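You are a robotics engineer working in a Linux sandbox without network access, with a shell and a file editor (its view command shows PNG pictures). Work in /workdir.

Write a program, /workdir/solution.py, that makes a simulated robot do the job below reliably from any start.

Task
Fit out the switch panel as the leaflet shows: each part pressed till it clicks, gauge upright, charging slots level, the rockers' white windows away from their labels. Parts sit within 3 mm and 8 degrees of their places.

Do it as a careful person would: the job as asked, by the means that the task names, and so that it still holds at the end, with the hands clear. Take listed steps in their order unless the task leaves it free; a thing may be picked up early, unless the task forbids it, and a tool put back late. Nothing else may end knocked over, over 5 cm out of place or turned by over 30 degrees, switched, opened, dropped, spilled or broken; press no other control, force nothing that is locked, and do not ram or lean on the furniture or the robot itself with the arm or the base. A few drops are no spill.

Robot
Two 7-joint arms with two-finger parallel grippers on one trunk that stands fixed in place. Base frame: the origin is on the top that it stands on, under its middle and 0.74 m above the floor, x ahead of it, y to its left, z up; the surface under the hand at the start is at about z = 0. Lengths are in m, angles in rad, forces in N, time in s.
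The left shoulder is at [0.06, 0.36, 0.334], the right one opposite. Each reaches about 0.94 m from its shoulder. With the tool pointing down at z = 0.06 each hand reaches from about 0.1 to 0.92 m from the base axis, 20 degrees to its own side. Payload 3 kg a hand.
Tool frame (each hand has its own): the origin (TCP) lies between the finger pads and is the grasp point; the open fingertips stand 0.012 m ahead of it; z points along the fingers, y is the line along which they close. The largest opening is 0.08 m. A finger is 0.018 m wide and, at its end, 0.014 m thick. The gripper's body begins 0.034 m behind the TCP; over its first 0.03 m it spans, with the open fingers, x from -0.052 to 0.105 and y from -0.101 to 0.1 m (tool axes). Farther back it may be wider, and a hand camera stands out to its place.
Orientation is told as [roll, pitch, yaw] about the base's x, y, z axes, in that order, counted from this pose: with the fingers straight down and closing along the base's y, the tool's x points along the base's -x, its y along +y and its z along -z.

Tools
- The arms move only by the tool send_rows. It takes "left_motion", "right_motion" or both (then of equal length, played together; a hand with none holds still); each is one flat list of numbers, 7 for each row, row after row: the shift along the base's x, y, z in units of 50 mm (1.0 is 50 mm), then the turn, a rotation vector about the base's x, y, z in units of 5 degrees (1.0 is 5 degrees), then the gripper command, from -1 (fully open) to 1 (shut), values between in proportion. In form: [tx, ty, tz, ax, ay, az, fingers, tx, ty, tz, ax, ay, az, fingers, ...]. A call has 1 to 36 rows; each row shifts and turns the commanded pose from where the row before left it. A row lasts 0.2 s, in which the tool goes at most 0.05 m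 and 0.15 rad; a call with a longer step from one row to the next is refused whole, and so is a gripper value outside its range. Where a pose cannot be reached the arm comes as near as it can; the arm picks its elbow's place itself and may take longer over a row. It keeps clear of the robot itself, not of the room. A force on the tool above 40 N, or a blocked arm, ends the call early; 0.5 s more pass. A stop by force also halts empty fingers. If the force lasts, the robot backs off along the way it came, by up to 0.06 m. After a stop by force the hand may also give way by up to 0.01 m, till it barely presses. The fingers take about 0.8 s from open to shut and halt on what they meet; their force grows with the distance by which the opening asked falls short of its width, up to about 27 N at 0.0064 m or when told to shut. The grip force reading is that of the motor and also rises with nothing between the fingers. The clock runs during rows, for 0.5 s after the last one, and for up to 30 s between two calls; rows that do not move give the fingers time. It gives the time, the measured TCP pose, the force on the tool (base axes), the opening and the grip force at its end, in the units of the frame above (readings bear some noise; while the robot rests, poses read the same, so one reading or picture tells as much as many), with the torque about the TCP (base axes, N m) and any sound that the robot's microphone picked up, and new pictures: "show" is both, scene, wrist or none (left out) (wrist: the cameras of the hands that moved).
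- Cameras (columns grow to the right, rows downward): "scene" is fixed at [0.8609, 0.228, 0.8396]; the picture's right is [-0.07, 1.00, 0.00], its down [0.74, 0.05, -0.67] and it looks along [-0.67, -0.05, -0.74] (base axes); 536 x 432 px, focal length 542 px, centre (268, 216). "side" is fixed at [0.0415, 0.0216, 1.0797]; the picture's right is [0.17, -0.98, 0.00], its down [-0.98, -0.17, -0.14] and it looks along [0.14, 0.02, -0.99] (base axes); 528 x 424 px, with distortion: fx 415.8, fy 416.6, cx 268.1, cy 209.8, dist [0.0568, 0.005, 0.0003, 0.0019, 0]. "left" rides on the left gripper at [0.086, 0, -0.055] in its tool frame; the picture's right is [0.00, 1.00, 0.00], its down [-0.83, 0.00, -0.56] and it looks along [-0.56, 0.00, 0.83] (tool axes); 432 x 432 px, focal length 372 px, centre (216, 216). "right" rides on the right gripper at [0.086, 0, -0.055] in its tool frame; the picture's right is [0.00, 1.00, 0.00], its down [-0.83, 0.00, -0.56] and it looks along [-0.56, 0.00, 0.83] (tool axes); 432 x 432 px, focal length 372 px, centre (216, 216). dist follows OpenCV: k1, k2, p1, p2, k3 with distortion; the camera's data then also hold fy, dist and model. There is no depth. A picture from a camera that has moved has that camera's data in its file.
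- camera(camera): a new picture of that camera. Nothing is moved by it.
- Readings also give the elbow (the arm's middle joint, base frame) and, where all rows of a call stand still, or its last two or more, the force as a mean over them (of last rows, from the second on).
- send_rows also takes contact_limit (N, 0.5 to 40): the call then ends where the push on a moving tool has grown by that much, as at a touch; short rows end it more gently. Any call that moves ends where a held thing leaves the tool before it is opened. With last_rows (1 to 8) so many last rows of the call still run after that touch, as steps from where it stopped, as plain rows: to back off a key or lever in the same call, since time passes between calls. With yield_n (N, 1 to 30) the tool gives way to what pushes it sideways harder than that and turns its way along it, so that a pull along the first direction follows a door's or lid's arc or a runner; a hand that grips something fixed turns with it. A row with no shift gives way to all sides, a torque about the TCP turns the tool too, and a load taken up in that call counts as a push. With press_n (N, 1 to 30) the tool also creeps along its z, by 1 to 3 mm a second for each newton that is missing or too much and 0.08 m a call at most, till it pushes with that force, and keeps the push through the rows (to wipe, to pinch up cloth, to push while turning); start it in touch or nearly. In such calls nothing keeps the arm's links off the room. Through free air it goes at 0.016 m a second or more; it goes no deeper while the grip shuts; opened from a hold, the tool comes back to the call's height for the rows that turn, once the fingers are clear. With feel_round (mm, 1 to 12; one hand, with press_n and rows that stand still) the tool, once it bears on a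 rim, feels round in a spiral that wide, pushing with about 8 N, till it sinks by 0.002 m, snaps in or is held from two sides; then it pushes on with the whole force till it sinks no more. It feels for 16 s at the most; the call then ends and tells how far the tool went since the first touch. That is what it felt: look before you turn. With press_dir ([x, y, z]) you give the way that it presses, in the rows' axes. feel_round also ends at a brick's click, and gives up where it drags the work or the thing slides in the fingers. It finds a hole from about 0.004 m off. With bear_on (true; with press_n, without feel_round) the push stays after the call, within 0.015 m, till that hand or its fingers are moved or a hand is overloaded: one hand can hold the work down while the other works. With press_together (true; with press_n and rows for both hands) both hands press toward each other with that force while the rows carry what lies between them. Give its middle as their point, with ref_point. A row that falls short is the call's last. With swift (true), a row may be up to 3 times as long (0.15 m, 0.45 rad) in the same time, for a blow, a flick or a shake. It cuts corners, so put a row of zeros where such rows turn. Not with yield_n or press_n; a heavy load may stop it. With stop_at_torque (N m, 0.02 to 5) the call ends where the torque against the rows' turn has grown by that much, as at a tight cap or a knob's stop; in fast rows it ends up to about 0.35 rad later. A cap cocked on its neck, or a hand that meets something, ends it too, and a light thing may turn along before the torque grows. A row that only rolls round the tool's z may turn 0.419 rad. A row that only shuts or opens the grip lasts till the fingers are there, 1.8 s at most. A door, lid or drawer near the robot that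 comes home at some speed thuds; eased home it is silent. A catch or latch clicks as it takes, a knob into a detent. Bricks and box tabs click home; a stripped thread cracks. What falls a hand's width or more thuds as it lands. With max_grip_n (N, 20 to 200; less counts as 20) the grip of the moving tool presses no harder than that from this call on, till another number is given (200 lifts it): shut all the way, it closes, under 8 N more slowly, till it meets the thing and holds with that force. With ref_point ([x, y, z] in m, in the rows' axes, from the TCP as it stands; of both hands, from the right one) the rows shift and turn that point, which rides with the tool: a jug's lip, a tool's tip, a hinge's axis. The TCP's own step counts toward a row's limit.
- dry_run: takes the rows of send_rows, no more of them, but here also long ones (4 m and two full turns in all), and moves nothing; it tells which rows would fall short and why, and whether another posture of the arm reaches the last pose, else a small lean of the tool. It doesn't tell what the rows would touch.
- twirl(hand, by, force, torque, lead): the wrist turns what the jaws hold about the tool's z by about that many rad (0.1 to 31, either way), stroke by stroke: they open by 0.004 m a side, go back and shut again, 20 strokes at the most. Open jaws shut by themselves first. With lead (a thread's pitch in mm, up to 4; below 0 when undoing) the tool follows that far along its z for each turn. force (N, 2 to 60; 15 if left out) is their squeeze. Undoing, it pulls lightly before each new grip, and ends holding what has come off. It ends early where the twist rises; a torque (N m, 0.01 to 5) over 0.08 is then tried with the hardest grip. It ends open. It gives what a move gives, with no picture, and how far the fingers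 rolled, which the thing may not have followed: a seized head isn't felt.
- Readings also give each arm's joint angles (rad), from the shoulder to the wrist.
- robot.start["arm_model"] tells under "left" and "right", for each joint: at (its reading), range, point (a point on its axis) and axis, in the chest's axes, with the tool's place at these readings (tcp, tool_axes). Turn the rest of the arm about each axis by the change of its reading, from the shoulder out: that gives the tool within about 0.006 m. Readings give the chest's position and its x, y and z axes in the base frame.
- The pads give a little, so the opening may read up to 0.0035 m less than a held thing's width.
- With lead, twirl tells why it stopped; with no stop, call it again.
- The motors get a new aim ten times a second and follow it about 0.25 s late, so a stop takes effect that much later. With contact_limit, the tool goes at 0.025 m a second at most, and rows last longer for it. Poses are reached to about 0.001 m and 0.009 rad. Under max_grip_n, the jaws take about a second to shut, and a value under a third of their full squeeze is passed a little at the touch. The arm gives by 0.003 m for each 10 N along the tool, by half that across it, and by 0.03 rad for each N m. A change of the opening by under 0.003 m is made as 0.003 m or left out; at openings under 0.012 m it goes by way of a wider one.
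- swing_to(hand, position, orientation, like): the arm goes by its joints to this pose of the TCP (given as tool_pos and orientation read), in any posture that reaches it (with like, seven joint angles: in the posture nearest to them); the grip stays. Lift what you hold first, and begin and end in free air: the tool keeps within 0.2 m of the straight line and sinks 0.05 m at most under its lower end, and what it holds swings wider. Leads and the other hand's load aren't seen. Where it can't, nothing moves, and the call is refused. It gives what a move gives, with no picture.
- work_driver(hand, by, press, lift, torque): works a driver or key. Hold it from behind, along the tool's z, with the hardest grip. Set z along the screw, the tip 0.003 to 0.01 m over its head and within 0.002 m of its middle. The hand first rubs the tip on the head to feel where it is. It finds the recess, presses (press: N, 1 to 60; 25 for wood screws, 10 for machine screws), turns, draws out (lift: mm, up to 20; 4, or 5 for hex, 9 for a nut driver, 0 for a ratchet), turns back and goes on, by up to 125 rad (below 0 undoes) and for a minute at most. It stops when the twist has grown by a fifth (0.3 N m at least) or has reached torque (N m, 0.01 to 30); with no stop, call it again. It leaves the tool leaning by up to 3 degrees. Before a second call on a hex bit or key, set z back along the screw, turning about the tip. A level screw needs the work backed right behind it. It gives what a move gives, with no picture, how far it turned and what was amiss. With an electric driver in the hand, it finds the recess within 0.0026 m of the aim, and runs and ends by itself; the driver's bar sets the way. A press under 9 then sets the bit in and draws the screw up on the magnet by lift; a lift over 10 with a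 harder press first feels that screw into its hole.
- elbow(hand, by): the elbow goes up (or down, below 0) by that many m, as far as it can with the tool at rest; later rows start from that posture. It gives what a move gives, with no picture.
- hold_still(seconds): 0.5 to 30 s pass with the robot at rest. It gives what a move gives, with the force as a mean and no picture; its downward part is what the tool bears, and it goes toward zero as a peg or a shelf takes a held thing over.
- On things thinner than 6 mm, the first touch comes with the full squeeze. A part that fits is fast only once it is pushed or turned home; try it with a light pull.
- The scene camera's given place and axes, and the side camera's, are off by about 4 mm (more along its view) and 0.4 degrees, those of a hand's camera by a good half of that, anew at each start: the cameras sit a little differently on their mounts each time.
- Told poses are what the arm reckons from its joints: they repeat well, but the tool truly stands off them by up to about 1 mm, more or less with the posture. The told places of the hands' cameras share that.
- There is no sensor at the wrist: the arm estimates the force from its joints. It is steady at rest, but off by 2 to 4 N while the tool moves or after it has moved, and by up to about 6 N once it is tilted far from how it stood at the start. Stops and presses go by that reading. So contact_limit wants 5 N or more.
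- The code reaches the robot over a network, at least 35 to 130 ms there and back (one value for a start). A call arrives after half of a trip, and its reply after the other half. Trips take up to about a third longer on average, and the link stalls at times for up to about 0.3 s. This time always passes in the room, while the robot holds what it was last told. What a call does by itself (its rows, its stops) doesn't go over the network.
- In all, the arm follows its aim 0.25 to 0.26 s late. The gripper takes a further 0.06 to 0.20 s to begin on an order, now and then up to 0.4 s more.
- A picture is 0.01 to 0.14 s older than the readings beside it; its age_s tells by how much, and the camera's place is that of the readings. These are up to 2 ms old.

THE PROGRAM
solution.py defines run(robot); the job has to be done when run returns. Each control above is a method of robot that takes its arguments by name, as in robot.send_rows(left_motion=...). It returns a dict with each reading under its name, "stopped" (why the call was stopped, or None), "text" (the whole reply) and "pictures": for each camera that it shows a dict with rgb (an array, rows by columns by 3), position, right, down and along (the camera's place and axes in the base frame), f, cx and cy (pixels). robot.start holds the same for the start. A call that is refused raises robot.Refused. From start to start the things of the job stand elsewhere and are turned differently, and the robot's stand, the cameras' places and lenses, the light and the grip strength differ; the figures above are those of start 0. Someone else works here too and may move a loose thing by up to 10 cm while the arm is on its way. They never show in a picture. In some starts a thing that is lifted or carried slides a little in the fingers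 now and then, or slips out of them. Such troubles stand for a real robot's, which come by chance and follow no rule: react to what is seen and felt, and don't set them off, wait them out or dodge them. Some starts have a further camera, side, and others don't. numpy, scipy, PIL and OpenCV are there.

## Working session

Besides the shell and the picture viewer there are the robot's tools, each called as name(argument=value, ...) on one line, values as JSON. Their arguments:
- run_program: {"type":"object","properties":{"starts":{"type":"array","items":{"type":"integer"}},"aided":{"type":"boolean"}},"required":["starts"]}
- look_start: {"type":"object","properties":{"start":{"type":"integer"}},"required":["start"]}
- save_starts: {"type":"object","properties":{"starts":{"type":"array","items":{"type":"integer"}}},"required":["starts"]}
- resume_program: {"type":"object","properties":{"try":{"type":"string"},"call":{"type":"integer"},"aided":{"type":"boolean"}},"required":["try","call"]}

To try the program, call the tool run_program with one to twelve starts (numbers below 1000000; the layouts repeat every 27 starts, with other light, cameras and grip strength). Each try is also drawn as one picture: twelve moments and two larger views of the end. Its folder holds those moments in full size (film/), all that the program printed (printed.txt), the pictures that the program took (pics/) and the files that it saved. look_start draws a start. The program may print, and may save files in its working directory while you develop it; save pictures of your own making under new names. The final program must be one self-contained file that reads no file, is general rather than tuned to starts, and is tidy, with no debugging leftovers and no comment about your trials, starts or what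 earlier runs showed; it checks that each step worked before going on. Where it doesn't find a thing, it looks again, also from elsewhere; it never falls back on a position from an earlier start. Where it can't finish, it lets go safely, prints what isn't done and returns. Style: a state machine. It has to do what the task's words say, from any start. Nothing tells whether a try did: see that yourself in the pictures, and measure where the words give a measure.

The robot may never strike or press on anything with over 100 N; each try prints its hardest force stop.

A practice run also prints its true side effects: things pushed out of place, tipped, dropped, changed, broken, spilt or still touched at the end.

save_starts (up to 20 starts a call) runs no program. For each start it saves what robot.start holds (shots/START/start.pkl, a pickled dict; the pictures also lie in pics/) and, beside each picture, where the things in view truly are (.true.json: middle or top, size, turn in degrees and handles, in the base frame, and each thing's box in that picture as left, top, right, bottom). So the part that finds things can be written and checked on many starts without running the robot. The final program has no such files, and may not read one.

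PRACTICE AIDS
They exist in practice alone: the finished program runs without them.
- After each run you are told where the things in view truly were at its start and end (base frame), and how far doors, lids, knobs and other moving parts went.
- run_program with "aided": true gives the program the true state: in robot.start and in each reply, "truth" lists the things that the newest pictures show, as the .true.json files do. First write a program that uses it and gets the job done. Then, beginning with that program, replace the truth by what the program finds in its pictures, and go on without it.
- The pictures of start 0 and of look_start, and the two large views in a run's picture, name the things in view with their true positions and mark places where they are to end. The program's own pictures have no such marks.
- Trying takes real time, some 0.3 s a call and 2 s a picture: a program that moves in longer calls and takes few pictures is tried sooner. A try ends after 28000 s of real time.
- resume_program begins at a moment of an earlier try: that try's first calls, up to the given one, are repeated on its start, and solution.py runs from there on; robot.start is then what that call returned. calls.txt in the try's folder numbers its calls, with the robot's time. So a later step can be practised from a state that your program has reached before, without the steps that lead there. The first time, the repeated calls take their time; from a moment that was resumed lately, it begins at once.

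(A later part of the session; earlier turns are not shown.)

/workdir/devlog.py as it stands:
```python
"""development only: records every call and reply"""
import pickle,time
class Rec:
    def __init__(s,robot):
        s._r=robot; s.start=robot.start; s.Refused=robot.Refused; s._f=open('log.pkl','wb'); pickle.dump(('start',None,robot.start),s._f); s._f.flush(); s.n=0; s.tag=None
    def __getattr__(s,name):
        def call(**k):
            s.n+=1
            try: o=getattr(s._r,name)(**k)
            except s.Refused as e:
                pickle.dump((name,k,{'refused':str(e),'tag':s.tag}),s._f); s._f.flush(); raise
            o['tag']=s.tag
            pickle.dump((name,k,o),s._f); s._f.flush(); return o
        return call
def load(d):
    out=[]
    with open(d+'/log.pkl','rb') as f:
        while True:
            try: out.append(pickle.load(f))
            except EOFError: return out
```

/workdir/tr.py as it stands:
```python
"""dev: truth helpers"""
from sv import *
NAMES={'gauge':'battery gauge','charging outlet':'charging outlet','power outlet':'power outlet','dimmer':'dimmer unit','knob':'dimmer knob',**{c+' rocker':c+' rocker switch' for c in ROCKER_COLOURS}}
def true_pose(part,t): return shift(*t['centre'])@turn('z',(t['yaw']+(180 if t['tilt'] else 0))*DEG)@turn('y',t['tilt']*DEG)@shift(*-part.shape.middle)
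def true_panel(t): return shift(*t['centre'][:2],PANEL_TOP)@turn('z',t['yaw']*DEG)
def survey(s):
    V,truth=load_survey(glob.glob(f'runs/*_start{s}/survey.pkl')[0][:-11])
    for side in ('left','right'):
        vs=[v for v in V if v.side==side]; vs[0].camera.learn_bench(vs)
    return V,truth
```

```bash
cd /workdir && cat src/a_head.py src/c_arm.py src/f_room.py
```

```text
"""Fit out the switch panel with two arms.

A state machine (class Job, at the end) surveys the bench with the hand cameras and then takes the
parts in the leaflet's order. A standing part is picked by its head. A lying one is picked by its
body and handed to the other hand, which takes its head. The part and its hole are measured in one
picture, and the part is lowered, pressed till it clicks and checked.

Poses are 4 x 4 matrices in the base frame. Lengths are in m, angles in rad, forces in N.
"""
import contextlib
import functools
import itertools
from dataclasses import dataclass, replace

import cv2
import numpy as np
from scipy import ndimage
from scipy.optimize import linear_sum_assignment
from scipy.spatial.transform import Rotation

MM = 0.001
DEG = np.pi / 180


class Setback(Exception):
    """A step did not work; the state machine decides how to go on."""
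    burden = 1.0  # how much of the patience for a part it uses up
    aversion = 4.0  # what later plans pay for trying the same move again


class Refusal(Setback):
    """A move cannot be made as it was planned, and was not begun."""
    burden, aversion = 0.25, 15.0


class Bump(Setback):
    """A hand met something where there should have been free air."""
    aversion = 12.0


class Missing(Setback):
    """A thing is not where it was thought to be; the bench has to be surveyed again."""


# ======================================================================================= poses

def shift(x=0.0, y=0.0, z=0.0):
    T = np.eye(4)
    T[:3, 3] = x, y, z
    return T


def turn(axis, angle):
    """Turn about the axis 'x', 'y' or 'z'; an array of angles gives an array of poses."""
    i, j = {"x": (1, 2), "y": (2, 0), "z": (0, 1)}[axis]
    T = np.broadcast_to(np.eye(4), np.shape(angle) + (4, 4)).copy()
    T[..., i, i] = T[..., j, j] = np.cos(angle)
    T[..., j, i] = np.sin(angle)
    T[..., i, j] = -np.sin(angle)
    return T


def pose(position, axes):
    T = shift(*position)
    T[:3, :3] = axes
    return T


def nudge(step):
    """The pose of a small step: three shifts, then a rotation vector."""
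    return pose(step[:3], Rotation.from_rotvec(step[3:6]).as_matrix())


def step_of(T):
    return np.concatenate([T[:3, 3], Rotation.from_matrix(T[:3, :3]).as_rotvec()])


def inverse(T):
    return np.linalg.inv(T)


def carry(T, points):
    return points @ np.swapaxes(T[..., :3, :3], -1, -2) + (T[..., None, :3, 3] if T.ndim > 2 else T[:3, 3])


def gap(A, B):
    """Distance and angle between two poses."""
    step = step_of(inverse(A) @ B)
    return np.linalg.norm(step[:3]), np.linalg.norm(step[3:])


def between(A, B, share):
    spin = Rotation.from_matrix(B[:3, :3] @ A[:3, :3].T).as_rotvec()
    return pose(A[:3, 3] + share * (B[:3, 3] - A[:3, 3]), Rotation.from_rotvec(share * spin).as_matrix() @ A[:3, :3])


def unit(v):
    return v / (np.linalg.norm(v, axis=-1, keepdims=True) + 1e-12)


def wrap(angle):
    return (angle + np.pi) % (2 * np.pi) - np.pi


def heading(T):
    return np.arctan2(T[1, 0], T[0, 0])


DOWN = turn("y", np.pi)  # the tool's axes at roll = pitch = yaw = 0


# ================================================================================== kinematics

# The arm stretched straight up, from its shoulder: each joint's axis and a point on it.
JOINT_AXES = "zyzyzyz"
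ELBOW, WRIST, TCP = np.array([[0.0825, 0, 0.316], [0, 0, 0.700], [-0.088, 0, 0.907]])
JOINT_POINTS = np.array([[0, 0, 0], [0, 0, 0], [0, 0, 0], ELBOW, WRIST, WRIST, TCP])
# The right arm's links in that posture as capsules: link, both ends, radius. The left arm is its mirror image.
LINK_CAPSULES = [
    (1, (0, 0, -0.19), (0, -0.03, -0.05), 0.065), (1, (0, -0.07, 0), (0, 0, 0), 0.065),
    (2, (0, 0.07, 0), (0, 0, 0), 0.065), (2, (0, 0.03, 0.06), (0, 0, 0.19), 0.065),
    (3, (0, 0, 0.19), (0.06, 0.04, 0.29), 0.062), (3, (0.0825, 0.055, 0.316), ELBOW, 0.06),
    (4, (0.0825, -0.055, 0.316), ELBOW, 0.06), (4, (0.06, -0.04, 0.34), (0, 0, 0.42), 0.062),
    (5, (0, 0, 0.42), (0, 0.01, 0.50), 0.062), (5, (0, 0.06, 0.53), (0, 0.09, 0.64), 0.04),
    (5, (0, 0.075, 0.70), WRIST, 0.055), (6, WRIST, (-0.088, 0, 0.70), 0.05),
    (6, (-0.088, 0, 0.685), (-0.088, 0, 0.75), 0.048), (7, (-0.088, 0, 0.77), (-0.088, 0, 0.79), 0.048)]
# The hand as capsules in the tool frame, for coarse checks.
HAND_CAPSULES = [
    ((0, -0.075, -0.068), (0, 0.075, -0.068), 0.042), ((-0.03, 0, -0.057), (-0.03, 0, -0.057), 0.034),
    ((0.03, 0, -0.10), (0.087, 0, -0.058), 0.03), ((0, -0.045, -0.008), (0, 0.045, -0.008), 0.024)]


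def capsule_balls(a, b, radius):
    a, b = np.array(a, float), np.array(b, float)
    count = 1 + int(np.ceil(np.linalg.norm(b - a) / (0.8 * radius)))
    return [(*(a + share * (b - a)), radius) for share in np.linspace(0, 1, count)]


# The post between the arms as balls, less the gap that the robot keeps from itself, and its low parts as a shape.
POST = np.array([(0, 0, 0.02, 0.03), *capsule_balls((0, 0, 0.1), (-0.1, 0, 0.65), 0.015)])
POST_FOOT = Shape(Solid(None, [(0, 55), (35, 55)]), Solid(None, [(0, 90, 26), (105, 90, 26)], (-23, 0)))
ROBOT_FEET = [((0.05, 0.36), 0.125), ((0.05, -0.36), 0.125), ((-0.02, 0), 0.095)]  # where the robot hides the bench
BENCH_BACK = 0.03  # the robot stands at the bench's back edge, with only the aisle behind this line


class Chain:
    """One arm's kinematics and shape. Joint angles q are in the robot's own signs."""

    def __init__(self, model, chest):
        self.shoulder = carry(chest, np.array(model["point"][0]))
        self.limits = np.array(model["range"])
        self.signs = np.array([np.sign(model["axis"][0][2]) if axis == "z" else 1.0 for axis in JOINT_AXES])
        balls = [(link, *ball) for link, *capsule in LINK_CAPSULES for ball in capsule_balls(*capsule)]
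        balls += [(8, *ball) for capsule in HAND_CAPSULES for ball in capsule_balls(*capsule)]
        balls = np.array(balls)
        self.ball_links, self.ball_centres, self.ball_radii = balls[:, 0].astype(int), balls[:, 1:4] * [1, self.signs[0], 1], balls[:, 4]
        self.foot = np.array([(self.shoulder[0] - 0.01, self.shoulder[1], z, radius) for z, radius in [(0, 0.085), (0.06, 0.08), (0.12, 0.065)]]
                             + [(*self.shoulder[:2], z, 0.058) for z in (0.17, 0.22, 0.28, 0.33)])

    def frames(self, q):
        """For postures (n, 7), the poses (n, 9, 4, 4) of the foot, the seven links and the tool."""
        angles = np.atleast_2d(q) * self.signs
        frames = np.empty((len(angles), 9, 4, 4))
        frames[:, 0], frames[:, 1:8:2], frames[:, 2:8:2], frames[:, 8] = shift(*self.shoulder), turn("z", angles[:, ::2]), turn("y", angles[:, 1::2]), shift(*TCP)
        frames[:, 1:8, :3, 3] = JOINT_POINTS - (frames[:, 1:8, :3, :3] @ JOINT_POINTS[..., None])[..., 0]
        for link in range(1, 9):
            frames[:, link] = frames[:, link - 1] @ frames[:, link]
        return frames

    def tool(self, q):
        return self.frames(q)[0, 8]

    def balls(self, q):
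        frames = self.frames(q)
        return np.concatenate([carry(frames[:, link], self.ball_centres[self.ball_links == link]) for link in range(1, 9)], 1)

    def body(self, q, hand=True):
        """The whole arm in one posture, as rows of centre and radius."""
        return np.vstack([self.foot, np.column_stack([self.balls(q)[0], self.ball_radii])[(self.ball_links < 8) | hand]])

    def slack(self, q):
        """How far the nearest joint is from its limit."""
        return np.minimum(q - self.limits[:, 0], self.limits[:, 1] - q).min(-1)

    def postures(self, T, slack=0.08):
        """Postures that put the tool at T, solved in closed form for a fan of last-joint angles."""
        a7 = np.tile(np.linspace(*self.limits[6], 72) * self.signs[6], 2)
        R6 = (T @ turn("z", -a7))[:, :3, :3]
        reach = T[:3, 3] - R6 @ (TCP - WRIST) - self.shoulder
        upper, fore = ELBOW, WRIST - ELBOW
        cosine = ((reach ** 2).sum(1) - upper @ upper - fore @ fore) / (2 * np.linalg.norm(upper) * np.linalg.norm(fore))
        a4 = np.arctan2(upper[0], upper[2]) - np.arctan2(fore[0], fore[2]) + np.arccos(np.clip(cosine, -1, 1))
        in4 = turn("y", -a4)[:, :3, :3] @ upper + fore
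        in6 = np.einsum("nji,nj->ni", R6, reach)
        ratio = in4[:, 2] / np.hypot(in6[:, 0], in6[:, 2])
        a6 = np.repeat([1, -1], len(a7) // 2) * np.arccos(np.clip(ratio, -1, 1)) - np.arctan2(in6[:, 0], in6[:, 2])
        in5 = np.einsum("nij,nj->ni", turn("y", a6)[:, :3, :3], in6)
        a5 = np.arctan2(0, in4[:, 0]) - np.arctan2(in5[:, 1], in5[:, 0])
        R3 = R6 @ (turn("y", -a6) @ turn("z", -a5) @ turn("y", -a4))[:, :3, :3]
        a1, a2, a3 = np.arctan2(R3[:, 1, 2], R3[:, 0, 2]), np.arccos(np.clip(R3[:, 2, 2], -1, 1)), np.arctan2(R3[:, 2, 1], -R3[:, 2, 0])
        solved = (abs(cosine) < 1) & (abs(ratio) < 1)
        angles = np.vstack([np.column_stack([a1, a2, a3, a4, a5, a6, a7])[solved],
                            np.column_stack([a1 + np.pi, -a2, a3 + np.pi, a4, a5, a6, a7])[solved]])
        middle = self.limits.mean(1)
        q = middle + wrap(angles * self.signs - middle)
        return q[self.slack(q) > slack]

    def follow(self, q, T):
        """Bring postures (n, 7) to a nearby tool pose by the least joint motion; also tells which arrived."""
        q = np.array(np.atleast_2d(q))
        axes = np.array([np.eye(3)["xyz".index(axis)] for axis in JOINT_AXES]) * self.signs[:, None]
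        for _ in range(8):
            frames = self.frames(q)
            links, tool = frames[:, 1:8], frames[:, 8]
            rest = T[:3, :3] @ tool[:, :3, :3].transpose(0, 2, 1)
            spin = (rest[:, [2, 0, 1], [1, 2, 0]] - rest[:, [1, 2, 0], [2, 0, 1]]) / 2
            error = np.hstack([T[:3, 3] - tool[:, :3, 3], 0.3 * spin])
            size = np.linalg.norm(error, axis=1)
            if size.max() < 2e-4:
                break
            along = np.einsum("nkij,kj->nki", links[..., :3, :3], axes)
            lever = tool[:, None, :3, 3] - np.einsum("nkij,kj->nki", links[..., :3, :3], JOINT_POINTS) - links[..., :3, 3]
            J = np.concatenate([np.cross(along, lever), 0.3 * along], 2)
            error *= np.minimum(1, 0.045 / (size + 1e-9))[:, None]
            q += (J @ np.linalg.solve(J.transpose(0, 2, 1) @ J + 1e-5 * np.eye(6), error[..., None]))[..., 0]
        return q, size < 5e-4


# ======================================================================== the room for the arms

CELL = 3 * MM
MAP_CORNER, MAP_SHAPE = np.array([-0.25, -1.05]), (368, 700)
UNSEEN = 0.27  # the height assumed where the bench has not been seen
# Room that the hand keeps: cells sideways and height for its fingers and load, then the same for its body.
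TIGHT, EASY, TRANSIT = (1, 0.8 * MM, 2, 2.5 * MM), (2, 0.8 * MM, 5, 8 * MM), (11, 30 * MM, 11, 30 * MM)
BODY_GAP, SWING_GAP = 0.024, 0.048  # room that the robot keeps from itself on straight lines and in swings


def cells(points, size=1):
    index = ((points[..., :2] - MAP_CORNER) / CELL).astype(int).clip(0, np.array(MAP_SHAPE) - 1) // size
    return index[..., 0], index[..., 1]


def cell_points(z=0.0):
    places = (np.moveaxis(np.indices(MAP_SHAPE), 0, -1) + 0.5) * CELL + MAP_CORNER
    return np.dstack([places, np.full(MAP_SHAPE, z)])


def widen(heights, count):
    return cv2.dilate(heights, cv2.getStructuringElement(cv2.MORPH_ELLIPSE if count > 1 else cv2.MORPH_RECT, (2 * count + 1,) * 2))


class Relief:
    """The heights of all that stands on the bench: unknown things (roof) and the points of known ones."""

    def __init__(self, roof, clouds=()):
        self.heights = np.maximum(roof, 1.7 * MM).astype(np.float32)
        for cloud in clouds:
            np.maximum.at(self.heights, cells(cloud), cloud[:, 2].astype(np.float32))
        self.widened = functools.lru_cache(None)(lambda count: widen(self.heights, count))
        coarse = self.heights.reshape(MAP_SHAPE[0] // 4, 4, -1, 4).max((1, 3))
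        across = np.hypot(*np.mgrid[-6:7, -6:7]) * 4 * CELL
        self.under_balls = ndimage.grey_dilation(coarse, footprint=across < 0.072, structure=np.sqrt(np.maximum(0.072 ** 2 - across ** 2, 0)))

    def spare(self, tools, opening, room, load=None):
        """For each tool pose, how much higher than needed the hand and its load are."""
        body, fingers = hand_points(round(opening / MM))
        if load is not None:
            fingers = np.vstack([fingers, load])
        spare = []
        for points, (count, height) in zip((fingers, body), (room[:2], room[2:])):
            points = carry(np.reshape(tools, (-1, 4, 4)), points)
            spare.append((points[..., 2] - self.widened(count)[cells(points)]).min(1) - height)
        return np.minimum(*spare)

    def spare_of_links(self, chain, balls):
        """For each posture's balls, how much higher than needed the elbow, forearm and wrist are."""
        outer = (chain.ball_links >= 4) & (chain.ball_links <= 7)
        return (balls[:, outer, 2] - self.under_balls[cells(balls[:, outer], 4)] - chain.ball_radii[outer] + 0.06).min(1)


def ball_gap(centres, radii, others, other_radii):
    """For each set of centres (n, balls, 3), the least gap between its balls and the other balls, 0.06 at most."""
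    if others.ndim == 2 and len(centres):
        near = ((others > centres.min((0, 1)) - 0.2) & (others < centres.max((0, 1)) + 0.2)).all(1)
        others, other_radii = others[near], other_radii[near]
    centres, others = centres.astype(np.float32), others.astype(np.float32)
    squares = (centres ** 2).sum(2)[..., None] + (others ** 2).sum(-1)[..., None, :] - 2 * centres @ np.swapaxes(others, -1, -2)
    return ((np.sqrt(abs(squares)) - other_radii.astype(np.float32)).min(2, initial=1) - radii).min(1, initial=0.06)


def body_gap(arm, balls, other):
    """For each posture's balls, the least gap to the arm's own shoulder, the post and the balls of the other arm."""
    links, radii = arm.chain.ball_links, arm.chain.ball_radii
    around = np.vstack([other, POST])
    return np.min([ball_gap(balls[:, links >= 5], radii[links >= 5], balls[:, links <= 2], radii[links <= 2]),
                   ball_gap(balls[:, links >= 5], radii[links >= 5], arm.chain.foot[:, :3], arm.chain.foot[:, 3]),
                   ball_gap(balls[:, links >= 3], radii[links >= 3], around[:, :3], around[:, 3])], 0)


def along(path, spacing):
    """Poses closely spaced along straight lines through the path, and where its own poses are among them."""
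    poses, marks = [path[0]], [0]
    for start, end in zip(path, path[1:]):
        distance, angle = gap(start, end)
        count = int(np.ceil(max(distance / spacing, angle / 0.2, 0.5)))
        poses += [between(start, end, share) for share in np.arange(1, count + 1) / count]
        marks.append(len(poses) - 1)
    return np.array(poses), marks


@dataclass
class Way:
    """Straight lines from a gate in free air to a last pose, with the arm's postures at the corners."""
    path: list
    postures: list
    other_q: np.ndarray  # how the other arm has to stand meanwhile
    cost: float


def find_way(arm, path, relief, other_q, hands_meet=False, from_gate=True):
    """The way along the path in the most comfortable posture that keeps clear all along, or None."""
    chain = arm.chain
    q = chain.postures(path[-1], 0.04)
    q, other = q[::1 + len(q) // 40], arm.other.chain.body(other_q, hand=not hands_meet)
    poses, marks = along(path[::-1], 0.04)
    history, strain = np.zeros((len(q), 0, 7)), np.zeros(len(q))
    for index, T in enumerate(poses):
        if not len(q):
            return None
        least_gap, least_slack = (SWING_GAP, 0.12) if from_gate and index == len(poses) - 1 else (BODY_GAP, 0.04)
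        q, arrived = chain.follow(q, T)
        balls, slack = chain.balls(q), chain.slack(q)
        gaps = body_gap(arm, balls, other)
        good = arrived & (slack > least_slack) & (q[:, 3] > 0.6) & (gaps > least_gap) & (relief.spare_of_links(chain, balls) > 0)
        strain = np.maximum(strain, 6 * np.maximum(0.3 - slack, 0) + np.interp(gaps, [BODY_GAP, 0.033, 0.05], [6, 1, 0]) + 3 * np.maximum(1.1 - q[:, 3], 0))
        q, strain, history = q[good], strain[good], np.concatenate([history, q[:, None]], 1)[good]
    if not len(q):
        return None
    cost = strain + 0.25 * np.linalg.norm(q[:, [2, 4]], axis=1) ** 2
    return Way(list(path), list(history[cost.argmin(), marks[::-1]]), other_q, cost.min())


def find_route(arm, goal, relief):
    """Postures through which the arm can swing to the goal posture, clear of the robot and the bench.

    If the direct swing is blocked, routes grow from both ends towards random postures until two of them meet.
    """
    chain, start, other = arm.chain, arm.q, arm.other.balls()

    def margins(q):
        balls = chain.balls(q)
        return np.array([body_gap(arm, balls, other) - SWING_GAP, relief.spare_of_links(chain, balls) - 0.02,
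                         relief.spare(chain.frames(q)[:, 8], arm.opening, TRANSIT, arm.load)]).T

    def sweep(a, b):
        return np.linspace(a, b, 2 + int(abs(b - a).max() / 0.08))

    def clear_share(a, b):
        return np.minimum.accumulate((margins(sweep(a, b)[1:]) > needed).all(1)).mean()

    def grow(routes, via):
        route = min(routes, key=lambda route: np.linalg.norm(route[-1] - via) + 0.3 * len(route))
        share = clear_share(route[-1], via)
        if share > 0.2:
            routes.append(route + [route[-1] + (share if share == 1 else 0.7 * share) * (via - route[-1])])
        return share == 1

    def pieces(a, b):
        places = chain.frames(sweep(a, b))[:, 8, :3, 3]
        bulge = np.linalg.norm(places - np.linspace(places[0], places[-1], len(places)), axis=1).max()
        if abs(b - a).max() < 1.3 and bulge < 0.08 and places[:, 2].min() > min(places[0, 2], places[-1, 2]) - 0.03:
            return [b]
        return pieces(a, (a + b) / 2) + pieces((a + b) / 2, b)

    def shortened(route):
        last = next((index for index in range(len(route) - 1, 1, -1) if clear_share(route[0], route[index]) == 1), 1)
        return pieces(route[0], route[last]) + (shortened(route[last:]) if last + 1 < len(route) else [])

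    needed = np.minimum(margins(np.array([start, goal])).min(0) - 3 * MM, 0)
    if clear_share(start, goal) == 1:
        return pieces(start, goal)
    random, outbound, inbound = np.random.default_rng(0), [[start]], [[goal]]
    for out, up in (0, 0.1), (0.04, 0.06), (0.08, 0.06), (0.08, 0.14):
        lifted = chain.follow(start, shift(*out * unit((arm.pose[:3, 3] - chain.shoulder) * [1, 1, 0])) @ shift(z=up) @ arm.pose)[0][0]
        if chain.slack(lifted) > 0.1:
            grow(outbound, lifted)
    for spread in np.linspace(0.03, 1, 600) ** 0.6:
        via = start + random.uniform(0.5 - 0.6 * spread, 0.5 + 0.6 * spread) * (goal - start)
        via[1:6] += random.uniform(0, min(2 * spread + 0.3, 1.2)) * (arm.parked - via)[1:6]
        via += 0.6 * spread * random.normal(size=7)
        if chain.slack(via) > 0.15 and margins(via[None]).min() > 0.01 and all([grow(outbound, via), grow(inbound, via)]):
            return shortened(outbound[-1] + inbound[-1][-2::-1])
    raise Refusal(f"no clear route for the {arm.side} arm")


def viewpoint(arm, eye, target, relief):
    """The most comfortable way to put the arm's camera at the eye, looking at the target, or None."""
    forward = unit(np.subtract(target, eye))
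    right = unit(np.cross(forward, [0.01, 0, 1]))
    camera = pose(eye, np.column_stack([right, np.cross(forward, right), forward]))
    tools = camera @ turn("z", np.arange(0, 360, 30) * DEG) @ inverse(CAMERA_MOUNT)
    ways = [find_way(arm, [T], relief, arm.other.q) for T in tools[relief.spare(tools, arm.opening, TRANSIT, arm.load) > 0]]
    for way in filter(None, ways):
        way.cost += 0.25 * np.linalg.norm(way.postures[0] - arm.q) + 1.5 * way.path[0][2, 2]
    return min(filter(None, ways), key=lambda way: way.cost, default=None)
```

```bash
cd /workdir && cat src/g_find.py src/h_bench.py
```

```text
# ================================================================================ finding things

def mean_on_map(views, image_of, height):
    """The mean over the views of an image's values at the map's cells."""
    total = sum(view.on_map(image_of(view) * view.unblocked, height) for view in views)
    return total / np.maximum(sum(view.on_map(view.unblocked, height) for view in views), 1)


def carve(views):
    """Upper bounds for the heights on the bench: a line of sight to bare bench passes through free air."""
    roof = np.full(MAP_SHAPE, UNSEEN, np.float32)
    for height in np.r_[np.arange(0.26, 0.12, -0.014), np.arange(0.12, 0.005, -0.006)]:
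        roof[np.max([view.on_map(view.bare_bench, height) for view in views], 0) > 127] = height
    tape = widen(mean_on_map(views, lambda view: view.paint("yellow"), 0), 2) > 0.5
    roof[roof < np.where(tape, 28 * MM, 13 * MM)] = 0
    return roof


def slid(T, about, x):
    """T slid on the bench by x[0] and x[1] and turned by x[2] about the upright line through a point."""
    return shift(*about) @ shift(x[0], x[1]) @ turn("z", x[2]) @ shift(*-about) @ T


def spot_panel(views, headings):
    """A rough pose of the panel, by matching its pattern of wood and holes."""
    wood = mean_on_map(views, lambda view: view.paint("wood"), PANEL_TOP)
    dark = mean_on_map(views, lambda view: view.paint("black"), PANEL_TOP)
    points, paints, _ = PANEL.face(np.array([0, 0, 10.0]))
    holes, top = paints == PAINTS.index("black"), paints == PAINTS.index("wood")
    weights = holes / holes.sum() - top / top.sum(), top / top.sum()
    best = []
    for angle in headings:
        places = tuple(np.round(carry(turn("z", angle), points)[:, :2] / CELL).astype(int).T + 52)
        score = 0
        for image, weight in zip((dark, wood), weights):
            kernel = np.zeros((105, 105), np.float32)
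            np.add.at(kernel, places, weight)
            score = score + cv2.filter2D(image, -1, kernel, borderType=cv2.BORDER_CONSTANT)
        best.append((score.max(), angle, np.unravel_index(score.argmax(), MAP_SHAPE)))
    _, angle, cell = max(best)
    return shift(*cell_points(PANEL_TOP)[cell]) @ turn("z", angle)


def calibrate(panel, views, covers, cameras):
    """Fit the panel's pose, and how the given cameras sit on their hands, to views of the panel and the fingertips."""
    def eye(view, x):
        return view.told @ nudge(x[3 + 6 * cameras.index(view.camera):]) if view.camera in cameras else view.pose

    def hidden(view, points):
        return view.blocks(points) | view.screen([(part.shape.solids, panel @ part.seat) for part in covers])(points)

    panels = [Sighting(view, PANEL, lambda x, view=view: inverse(eye(view, x)) @ slid(panel, panel[:3, 3], x), functools.partial(hidden, view))
              for view in views if view.shows(view.project(carry(panel, PANEL.corners))).mean() > 0.4]
    fingers = [Sighting(view, Fingertips(), lambda x, view=view: inverse(eye(view, x)) @ view.tool) for view in views[::3] if view.camera in cameras]
    sigmas = [5 * MM, 5 * MM, 0.05] + [2 * MM, 2 * MM, 3 * MM, 4e-3, 4e-3, 4e-3] * len(cameras)
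    x, shares = refine(panels + fingers, sigmas, (12, 9, 7, 5, 4, 3, 2, 2, 1.5))
    for index, camera in enumerate(cameras):
        camera.mount = nudge(x[3 + 6 * index:])
    return slid(panel, panel[:3, 3], x), np.median(shares[:len(panels)]) if panels else 0


def read_labels(panel, views):
    """The rockers' colours in the order of the panel's columns."""
    patch = np.array(list(itertools.product(range(-20, 21, 2), range(-6, 7, 2), [0])))
    agreement = np.zeros((4, 4))
    for (row, x), view in itertools.product(enumerate(ROCKER_COLUMNS), views):
        uv = view.project(carry(panel, (patch + (x, LABEL_ROW, 0)) * MM))
        agreement[row] += [(sample(view.paint(colour), uv) * view.shows(uv)).mean() for colour in ROCKER_COLOURS]
    return [ROCKER_COLOURS[index] for index in linear_sum_assignment(-agreement)[1]]


def stand_out(image, size, surroundings):
    return cv2.GaussianBlur(image, (0, 0), size) - cv2.GaussianBlur(image, (0, 0), surroundings)


def patches(paint, views, known, level):
    """How much patches of a paint stand out a little above a level, the known clouds aside."""
    images = {view: view.paint(paint) * (1 - widen(view.silhouette(known), 2)) for view in views}
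    return np.max([stand_out(mean_on_map(views, images.get, level + height), 2, 9) for height in np.array([10, 20, 30, 40]) * MM], 0)


def likely_places(score, allowed, handicap, level):
    """The allowed places at which a score peaks, the likeliest first."""
    peaks = (score == widen(score, 5)) & (score > 0.04) & allowed
    return cell_points(level)[peaks][np.argsort((handicap - score)[peaks])]


def views_of(place, views, panel, count):
    """The nearest views that show a place with nothing in the way."""
    probes = place + MM * np.array([[0, 0, 15], [20, 0, 15], [-20, 0, 15], [0, 20, 15], [0, -20, 15]])
    found = [view for view in views if view.shows(view.project(probes), 8).all()
             and not view.blocks(carry(inverse(view.pose), probes)).any()
             and not PANEL.solids[0].hides(carry(inverse(panel), probes), carry(inverse(panel), view.pose[:3, 3]))[0]]
    return sorted(found, key=lambda view: np.sum((view.pose[:3, 3] - place) ** 2 * [3, 3, 1]))[:count]


def likeness(shape, T, view, offsets=np.zeros((1, 3))):
    """For a shape at T, shifted by each offset: how well its paints agree with a view, and how well its edges."""
    C = inverse(view.pose) @ T
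    (points, paints, areas), (edges, directions) = shape.aspect(inverse(C)[:3, 3])
    middle, strides = carry(T, shape.middle), np.array([1, view.size[0]])
    moves = (view.project(middle + offsets) - view.project(middle)).round().astype(int) @ strides
    face, outline, ahead = (view.pixels(carry(C, places)) for places in (points, edges, edges + MM * directions))
    agreements = view.paints.take(moves[:, None] + face.round().astype(int) @ strides + paints * view.size.prod(), mode="clip")
    grain = view.grain.take(moves[:, None] + outline.round().astype(int) @ strides, mode="clip")
    weights, shown = areas * (paints >= 0) * view.shows(face) + 1e-12, view.shows(outline)
    return ((agreements * weights).sum(1) / weights.sum() / 100,
            (grain * shown * (unit(ahead - outline) @ [1, -1j]) ** 2).real.sum(1) / max(shown.sum(), 20))


def has_its_colour(part, T, views):
    """Whether the views show a coloured part's colour where it should be, as far as they can tell."""
    agreement = area = 12 * MM ** 2
    for view in views if part.paint in HUES else ():
        points, paints, areas = part.shape.face((inverse(T) @ view.pose)[:3, 3])
        uv = view.project(carry(T, points))
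        areas = areas * (paints == PAINTS.index(part.paint)) * view.shows(uv) * ~view.blocks(carry(inverse(view.pose) @ T, points))
        agreement, area = agreement + areas @ sample(view.paint(part.paint), uv), area + areas.sum()
    return agreement > 0.3 * area


def guesses(part, place, views):
    """For each way of resting, the pose near a place that looks the most like the views."""
    offsets = MM * np.array(list(itertools.product(range(-21, 22, 3), range(-21, 22, 3), [0])))
    for rest in part.rests:
        options = []
        for angle in (0,) if part.round and abs(rest[2, 2]) > 0.99 else range(0, 360, 15):
            T = shift(*place) @ turn("z", angle * DEG) @ rest
            scores = np.mean([np.prod(likeness(part.shape, T, view, offsets), 0) for view in views], 0)
            options.append((scores.max(), shift(*offsets[scores.argmax()]) @ T))
        yield max(options, key=lambda option: option[0])


def settle(part, T, views, reach):
    """Fit a resting part's place and heading to the views' edges; gives the pose and how well it matches."""
    if not views:
        return T, 0
    middle = carry(T, part.shape.middle)
    sightings = [Sighting(view, part.shape, lambda x, view=view: inverse(view.pose) @ slid(T, middle, x), view.blocks) for view in views]
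    x, shares = refine(sightings, [4 * MM, 4 * MM, 0.25], reach * np.array([1, 1, 0.7, 0.5, 0.5]).clip(1.5 / reach))
    T = slid(T, middle, x)
    matches = np.sort(shares * [likeness(part.shape, T, view)[0][0] for view in views])
    return T, matches[len(matches) // 3:].mean() * has_its_colour(part, T, views)


def matches(part, places, views, panel):
    """Poses of the part at the likeliest of these places, with how well they match, the best first."""
    options = []
    for place in places:
        shown = views_of(place, views, panel, 4)
        if shown:
            options += [(score, T, shown) for score, T in guesses(part, place, shown)]
    options.sort(key=lambda option: -option[0])
    return sorted([settle(part, T, shown, 4) for _, T, shown in options[:8]], key=lambda match: -match[1])


def fit(shape, T, sights, frame, sigmas):
    """Find a shape near the pose T in close sights (view, test for hidden points); gives its pose and how well it matches.

    The sigmas tell how far it may be off, as three shifts and three turns in the given frame.
    """
    def moved(x):
        return frame @ nudge(x * sigmas) @ inverse(frame) @ T

    sigmas, views = np.array(sigmas), [view for view, _ in sights]
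    draws = np.vstack([np.zeros(6), 1.2 * np.random.default_rng(0).normal(size=(2000, 6))])
    starts = []
    for draw in draws[:70]:
        offsets = (draws - draw)[:, :3] * sigmas[:3] @ frame[:3, :3].T
        nearing = abs(offsets @ unit(carry(T, shape.middle) - views[0].pose[:3, 3]))
        tried = np.argsort(nearing)[:600]  # a flat shift of the picture stands for these offsets
        paints, edges = np.mean([likeness(shape, moved(draw), view, offsets[tried]) for view in views], 0)
        scores = (0.5 + paints) * edges - 0.004 * ((draws[tried, :3] ** 2).sum(1) + draw[3:] @ draw[3:])
        starts.append((scores.max(), np.r_[draws[tried[scores.argmax()], :3], draw[3:]]))
    starts.sort(key=lambda start: -start[0])
    sightings = [Sighting(view, shape, lambda x, view=view: inverse(view.pose) @ moved(x), hidden) for view, hidden in sights]
    fits = []
    for start in [np.zeros(6)] + [x for _, x in starts[:7]]:
        x, shares = refine(sightings, np.ones(6), (6, 4, 3, 2, 2, 2), start)
        paints, edges = np.mean([likeness(shape, moved(x), view) for view in views], 0)[:, 0]
        fits.append((shares.mean() + 0.5 * paints + 0.5 * edges - 0.004 * x @ x, moved(x), shares.mean()))
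    return max(fits, key=lambda found: found[0])[1:]


def bore_shows(T, view):
    """How clearly a view shows a dark bore in the underside of a part at T: above 0 if it does, below 0 if it should but does not."""
    facing = unit(T[:3, 3] - view.pose[:3, 3]) @ T[:3, 2]
    if facing < 0.15 or not view.shows(view.project(T[:3, 3]), 12):
        return 0
    circle = MM * turn("z", np.arange(0, 360, 30) * DEG)[:, :3, 0]
    middles = np.vstack([np.zeros(3), 1.7 * circle, 3.4 * circle])[:, None]
    inside, outside = (sample(view.smooth, view.project(carry(T, middles + radius * circle))).mean(2) + 5 for radius in (1.3, 6))
    return facing * (np.log(np.percentile(outside, 20, axis=1) / inside.mean(1)).max().clip(0, 0.6) - 0.17)


def right_end_up(part, T, views):
    """The pose T of a part with a bore, or that pose turned end for end: whichever agrees better with the views."""
    def merit(T):
        sightings = [Sighting(view, part.shape, lambda x, view=view: inverse(view.pose) @ T @ nudge(x), view.screen()) for view in views]
        x, shares = refine(sightings, [2.5 * MM] * 3 + [0.03] * 3, (6, 4, 3, 2, 2, 1.5))
        return shares.mean() + 5 * np.mean([bore_shows(T @ nudge(x), view) for view in views])

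    return max(T, T @ shift(*2 * part.shape.middle) @ turn("x", np.pi), key=merit)


def read_marks(part, sights):
    """By how much the part is turned about its axis against its poses in the sights (view, pose); None if unclear."""
    sign, height, strokes = part.marks
    marks = np.vstack([np.linspace(stroke[:2], stroke[2:], 1 + round(np.hypot(*np.subtract(stroke[2:], stroke[:2])))) for stroke in strokes])
    period = 360 // len(part.turns)
    angles = np.arange(0, period, 0.5 if part.round else 180) * DEG
    jitters = MM * np.array(list(itertools.product(np.arange(-1.5, 1.6, 0.5), np.arange(-1.5, 1.6, 0.5), [0])))
    points = MM * carry(turn("z", angles), np.column_stack([marks, np.full(len(marks), height)]))
    scores = []
    for view, T in sights:
        uv = view.project(carry(T, points))
        if unit(view.pose[:3, 3] - T[:3, 3]) @ T[:3, 2] > 0.25 and view.shows(uv, 8).all():
            image, middle = sign * np.log(view.smooth.min(2) + 8), points.mean((0, 1))
            ground = np.percentile(sample(image, uv), 30)
            offsets = view.project(carry(T, middle + jitters)) - view.project(carry(T, middle))
            scores.append(np.max([np.clip(sample(image, uv + offset) - ground, -0.05, 0.8).mean(1) for offset in offsets], 0))
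    if not scores:
        return None
    score = np.mean(scores, 0)
    apart = abs(wrap((angles - angles[score.argmax()]) * 360 / period)) * period / 360 > 20 * DEG
    clear = score.max() > 1.15 * score[apart].max() + 0.02
    return wrap(angles[score.argmax()] * 360 / period) * period / 360 if clear else None


class Bench:
    """What is known about the bench: the panel, its parts and the heights of everything else."""

    def __init__(self):
        self.panel, self.parts = None, leaflet_parts()
        self.roof = np.full(MAP_SHAPE, UNSEEN, np.float32)
        self.doubts = []  # parts and places at which a closer look did not find them

    @property
    def seated(self):
        return [part for part in self.parts if part.seated]

    def placed(self, without=None):
        """Shapes and poses of the panel, the seated parts and the resting ones."""
        if self.panel is None:
            return []
        return [(PANEL, self.panel)] + [(part.shape, self.panel @ part.seat if part.seated else part.pose)
                                        for part in self.parts if part is not without and (part.seated or part.pose is not None)]

    def relief(self, without=None):
        return Relief(self.roof, [POST_FOOT.cloud] + [carry(T, shape.cloud) for shape, T in self.placed(without)])

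    def near(self, place, without, radius=0.13):
        """Solids and poses of the things that may hide what is at a place."""
        return [(shape.solids[:1] if shape is PANEL else shape.solids, T) for shape, T in self.placed(without)
                if np.linalg.norm(T[:2, 3] - place[:2]) < radius + shape.radius]

    def study(self, views, held):
        """Learn everything anew from a survey's views."""
        self.find_panel(views)
        roof = carve(views)
        loose = [part for part in self.parts if not part.seated and part not in held]
        for part in loose:
            part.pose = None
        for part in sorted(loose, key=lambda part: -PAINTS.index(part.paint)):
            self.find_part(part, views, roof)
        for shape, T in self.placed():
            corners = carry(T, shape.corners)
            footprint = np.zeros(MAP_SHAPE, np.float32)
            cv2.fillConvexPoly(footprint, cv2.convexHull(np.column_stack(cells(corners)[::-1]).astype(np.int32)), 1)
            top = corners[:, 2].max()
            for cells_round, height in (1, 1), (3, top + 0.03), (7, 0.022), (10 if shape is PANEL else 0, 0.03):
                roof[roof < widen(footprint, cells_round) * height] = 0
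        for centre, radius in ROBOT_FEET:
            roof[np.linalg.norm(cell_points()[..., :2] - centre, axis=2) < radius] = 0
        roof[cell_points()[..., 0] < BENCH_BACK] = 0
        self.roof = np.maximum(roof, widen(roof * (roof > 0.17), 4))

    def find_panel(self, views):
        headings = np.arange(0, 360, 3) * DEG if self.panel is None else heading(self.panel) + np.arange(-60, 61, 3) * DEG
        cameras = list({view.camera: None for view in views if self.panel is None})
        panel, match = calibrate(spot_panel(views, headings), views, self.seated, cameras)
        if match < 0.55:
            raise Missing("the panel was not found")
        if self.panel is None:
            for colour, column in zip(read_labels(panel, views), ROCKER_COLUMNS):
                next(part for part in self.parts if part.paint == colour).seat = shift(column * MM, ROCKER_ROW * MM)
        self.panel = panel

    def find_part(self, part, views, roof):
        """Search the likeliest places on the bench first, then the panel's top, then less likely places."""
        x, y, _ = np.moveaxis(abs(carry(inverse(self.panel), cell_points())), 2, 0)
        on_panel, remote = (x < 0.13) & (y < 0.075), np.maximum(np.hypot(x, y) - 0.3, 0)
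        if part.last_place is not None:
            remote = np.minimum(remote + 0.2, np.maximum(np.linalg.norm((cell_points() - part.last_place)[..., :2], axis=2) - 0.1, 0))
        known, seat = [carry(T, shape.corners) for shape, T in self.placed()], self.panel @ part.seat
        score = patches(part.paint, views, known, 0) + 0.5 * stand_out(np.float32(roof > 0.012), 3, 10)
        low, by_bare_bench = roof < 0.12, widen(np.uint8(roof == 0), 8) > 0
        places = likely_places(score, (widen(roof, 3) > 0) & (low | by_bare_bench) & ~on_panel, 0.6 * remote + 0.15 * ~low, 0)

        def searches():
            yield matches(part, places[:12], views, self.panel)
            on_top = likely_places(patches(part.paint, views, known[1:], PANEL_TOP), on_panel, 0, PANEL_TOP)
            yield matches(part, on_top[:12], views, self.panel) + [settle(part, seat, views_of(seat[:3, 3], views, self.panel, 4), 3)]
            for first in 12, 24, 36:
                yield matches(part, places[first:first + 12], views, self.panel)

        best = 0.42
        for found in searches():
            for T, match in found:
                match -= 0.1 * self.doubts_about(part, T) + 0.25 * remote[cells(T[:3, 3])]
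                if match > best and not self.taken(carry(T, part.shape.middle), part):
                    best, part.pose, part.marks_read = match, T, False
            if best > 0.58:
                break
        if part.pose is not None:
            part.pose = turned_by_marks(part, part.pose, views_of(part.pose[:3, 3] - [0, 0, 0.02], views, self.panel, 8))

    def find_again(self, part, place, views):
        """Find a part that has just been let go at a place; it may have toppled."""
        places = [place, *(place + 0.035 * turn("z", np.arange(0, 360, 60) * DEG)[:, :3, 0])]
        likeliest = sorted((guess for near in places for guess in guesses(part, near, views)), key=lambda guess: -guess[0])[:8]
        T, match = max((settle(part, T, views, 6) for _, T in likeliest), key=lambda option: option[1])
        part.last_place, part.marks_read = place, False
        part.pose = turned_by_marks(part, T, views) if match > 0.36 else None

    def doubt(self, part):
        """Give up where the part was thought to be."""
        part.last_place, part.pose = part.pose[:3, 3], None
        self.doubts.append((part, part.last_place))

    def doubts_about(self, part, T):
        return sum(doubted is part and np.linalg.norm(place - T[:3, 3]) < 0.02 for doubted, place in self.doubts)

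    def taken(self, place, part):
        return any(np.linalg.norm(carry(T, shape.middle) - place) < 0.018 for shape, T in self.placed(part)[1:])


def turned_by_marks(part, T, views):
    """The part's pose T, turned to agree with the marks on its face, or with its bore, where the views show them."""
    if views and not part.has_stem:
        T = right_end_up(part, T, views)
    angle = read_marks(part, [(view, T) for view in views]) if part.marks else 0
    part.marks_read |= angle is not None
    return T @ turn("z", angle or 0)
```

```bash
cd /workdir && cat devrun.py st.py calls.py; tail -75 runs/031_start77/calls.txt | awk '{printf "%s:%s:%s  ", $1,$2,$4}'
```

```text
"""development harness: logs states, fits and truth; can resume from a saved state"""
import os
os.environ['OPENBLAS_NUM_THREADS']='1'
import core,pickle,time,traceback,sys
from core import *
from devlog import Rec
NAMES={'gauge':'battery gauge','charging outlet':'charging outlet','power outlet':'power outlet','dimmer':'dimmer unit','knob':'dimmer knob',**{c+' rocker':c+' rocker switch' for c in ROCKER_COLOURS}}
def overlay(view,shape,Ts,hidden=None,sc=2):
    im=cv2.resize(view.rgb[:,:,::-1].astype(np.uint8),None,fx=sc,fy=sc,interpolation=cv2.INTER_CUBIC)
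    for T,col in zip(Ts,[(0,255,0),(0,0,255),(255,255,0)]):
        _,uv,_=view.edge_points(shape,inverse(view.pose)@T,hidden or (lambda p:np.zeros(len(p),bool)))
        for u in uv: cv2.circle(im,tuple(np.round((u+0.5)*sc-0.5).astype(int).tolist()),1,col,-1)
    return im
def run(robot,stop=None):
    rec=Rec(robot); log=open('trace.txt','w'); os.makedirs('st',exist_ok=True); os.makedirs('fit',exist_ok=True)
    def say(*a): print(*a,file=log,flush=True)
    job=Job(rec) if 'arm_model' in robot.start and robot.start.get('clock',0)<0.01 else None; state=job and job.raise_hands
    if job is None:
        path=open('/workdir/resume.txt').read().split()
        job,name=pickle.load(open(path[0],'rb')); job.link.robot=rec; job.link.readings.update(robot.start); state=getattr(job,path[1] if len(path)>1 else name); rec.n=int(path[0].split('/')[-1][:4])
    fit0=core.fit; cur=['']
    def fit(shape,T,sights,frame,sigmas):
        R,m=fit0(shape,T,sights,frame,sigmas); part=next((p for p in job.bench.parts if p.shape is shape),None); name=part.name if part else 'panel'
        t=next((t for t in job.link.readings.get('truth') or [] if t['name']==NAMES.get(name,'switch panel')),None); e=''
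        if t: e=f" truth-err {((carry(R,shape.middle)-t['centre'])*1e3).round(1)} tilt {np.arccos(R[2,2].clip(-1,1))/DEG:.0f}/{t['tilt']} yaw {heading(R)/DEG:.0f}/{t['yaw']}"
        d=step_of(inverse(frame)@R@inverse(T)@frame)
        say(f"      fit {name[:6]} m {m:.2f} moved {(d[:3]*1e3).round(1)} {(d[3:]/DEG).round(1)}{e}")
        cv2.imwrite(f'fit/{rec.n:04d}_{cur[0]}_{name[:3]}.jpg',np.hstack([overlay(view,shape,[R],hidden) for view,hidden in sights]))
        return R,m
    core.fit=fit
    t0=time.time()
    while state:
        cur[0]=state.__name__
        job.link.robot=None
        for p in job.bench.parts: p.shape.aspects={}
        pickle.dump((job,cur[0]),open(f'st/{rec.n:04d}_{cur[0]}.pkl','wb')); job.link.robot=rec
        m=job.move
        say(f"{rec.n} t={job.link.readings['clock']:.0f}/{time.time()-t0:.0f} {cur[0]} [{job.part.name}]"+(f" {m.arm.side} {m.grasp.kind} {m.cost:.1f}" if m and cur[0] in('approach','hold_out','carry_to_seat','pick') else ''))
        if stop and stop(job,cur[0]): break
        try: state=state()
        except Setback as e:
            job.trouble,state=e,job.recover; say('   !!',e)
        except Exception:
            say(traceback.format_exc()); traceback.print_exc(); break
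from tr import *
import sys,time,devlog,glob
np.set_printoptions(linewidth=200,suppress=True,precision=3)
def state(run,n):
    f=sorted(glob.glob(f'runs/{run}/st/{n:04d}_*.pkl') if isinstance(n,int) else [f'runs/{run}/st/{n}.pkl']); return pickle.load(open(f[0],'rb'))[0]
def reliefpic(b,m,f='v/a.png',R=90):
    r=b.relief().heights; im=cv2.applyColorMap((np.minimum(cv2.dilate(r,np.ones((2,2))),0.15)/0.15*255).astype(np.uint8),cv2.COLORMAP_TURBO)
    i,j=cells(m); im=cv2.resize(im[max(i-R,0):i+R,j-R:j+R][::-1,::-1],None,fx=3,fy=3,interpolation=cv2.INTER_NEAREST); cv2.imwrite(f,im); return im
def views_in(run,a,b,job):
    L=devlog.load('runs/'+run); st={}; V=[]; arms={x.side:x for x in job.arms}; truth={}
    for i,(name,k,o) in enumerate(L[:b+1]):
        st.update(o)
        if name=='camera' and i>=a:
            job.link.readings.update(st); arm=arms[k['camera']]
            V.append(View(o['pictures'][arm.side],arm.camera,arm.opening,np.vstack([arm.balls(hand=False),arm.other.balls()]))); V[-1].n=i
            for t in o.get('truth') or []: truth[t['name']]=t
    return V,truth
import sys,devlog,numpy as np
L=devlog.load('runs/'+sys.argv[1]); a,b=(int(sys.argv[2]),int(sys.argv[3])) if len(sys.argv)>3 else (0,0)
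for i,(name,k,o) in enumerate(L):
    if (a<=i<=b and i) or (not b and (o.get('stopped') or 'refused' in o)):
        h=k.get('hand') or k.get('camera') or ('left' if 'left_motion' in k else 'right')
        if 'refused' in o: print(i,name,h,np.round(k.get('position',[0]),3),o['refused']); continue
        m=np.array(k.get(h+'_motion',[0]*7)).reshape(-1,7)
        if h+'_tool_pos' not in o: print(i,name,h,o['text'][:200] if name=='dry_run' else ''); continue
        print(i,name[:5],h[0],(m[:,:3].sum(0)*50).round(1),k.get('contact_limit',''),f"t{o['clock']:.1f}",np.round(np.array(o[h+'_tool_pos'])*1e3,1),'F',o[h+'_contact_force'],'w',o[h+'_width'],o[h+'_finger_force'],o.get('heard') or '',(o.get('stopped') or '')[:70])
328:544.7:send_rows  329:545.5:send_rows  330:546.3:send_rows  331:547.0:send_rows  332:548.4:send_rows  333:549.4:send_rows  334:549.5:camera  335:551.4:send_rows  336:554.3:swing_to  337:555.9:swing_to  338:557.7:swing_to  339:560.4:swing_to  340:563.6:swing_to  341:566.0:swing_to  342:566.1:camera  343:568.3:swing_to  344:568.4:camera  345:570.0:swing_to  346:570.1:camera  347:572.6:swing_to  348:572.7:camera  349:574.1:swing_to  350:574.2:camera  351:576.4:swing_to  352:578.5:swing_to  353:580.6:swing_to  354:582.7:swing_to  355:582.8:camera  356:585.0:swing_to  357:587.1:swing_to  358:587.1:camera  359:589.1:swing_to  360:589.2:camera  361:591.3:swing_to  362:593.4:swing_to  363:593.5:camera  364:596.7:swing_to  365:596.8:camera  366:599.2:swing_to  367:601.6:swing_to  368:601.7:camera  369:604.8:swing_to  370:606.8:swing_to  371:608.8:swing_to  372:612.6:send_rows  373:615.7:send_rows  374:616.9:send_rows  375:619.2:swing_to  376:620.9:swing_to  377:622.6:swing_to  378:624.3:swing_to  379:626.2:swing_to  380:627.5:swing_to  381:628.9:swing_to  382:628.9:camera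  383:631.4:swing_to  384:633.2:swing_to  385:635.8:swing_to  386:638.0:swing_to  387:641.9:swing_to  388:644.7:swing_to  389:644.8:camera  390:646.5:swing_to  391:648.3:swing_to  392:648.4:camera  393:651.3:swing_to  394:653.8:send_rows  395:655.1:send_rows  396:656.3:send_rows  397:657.5:send_rows  398:658.8:send_rows  399:660.0:send_rows  400:661.1:send_rows  401:662.4:send_rows  402:663.7:send_rows  
```

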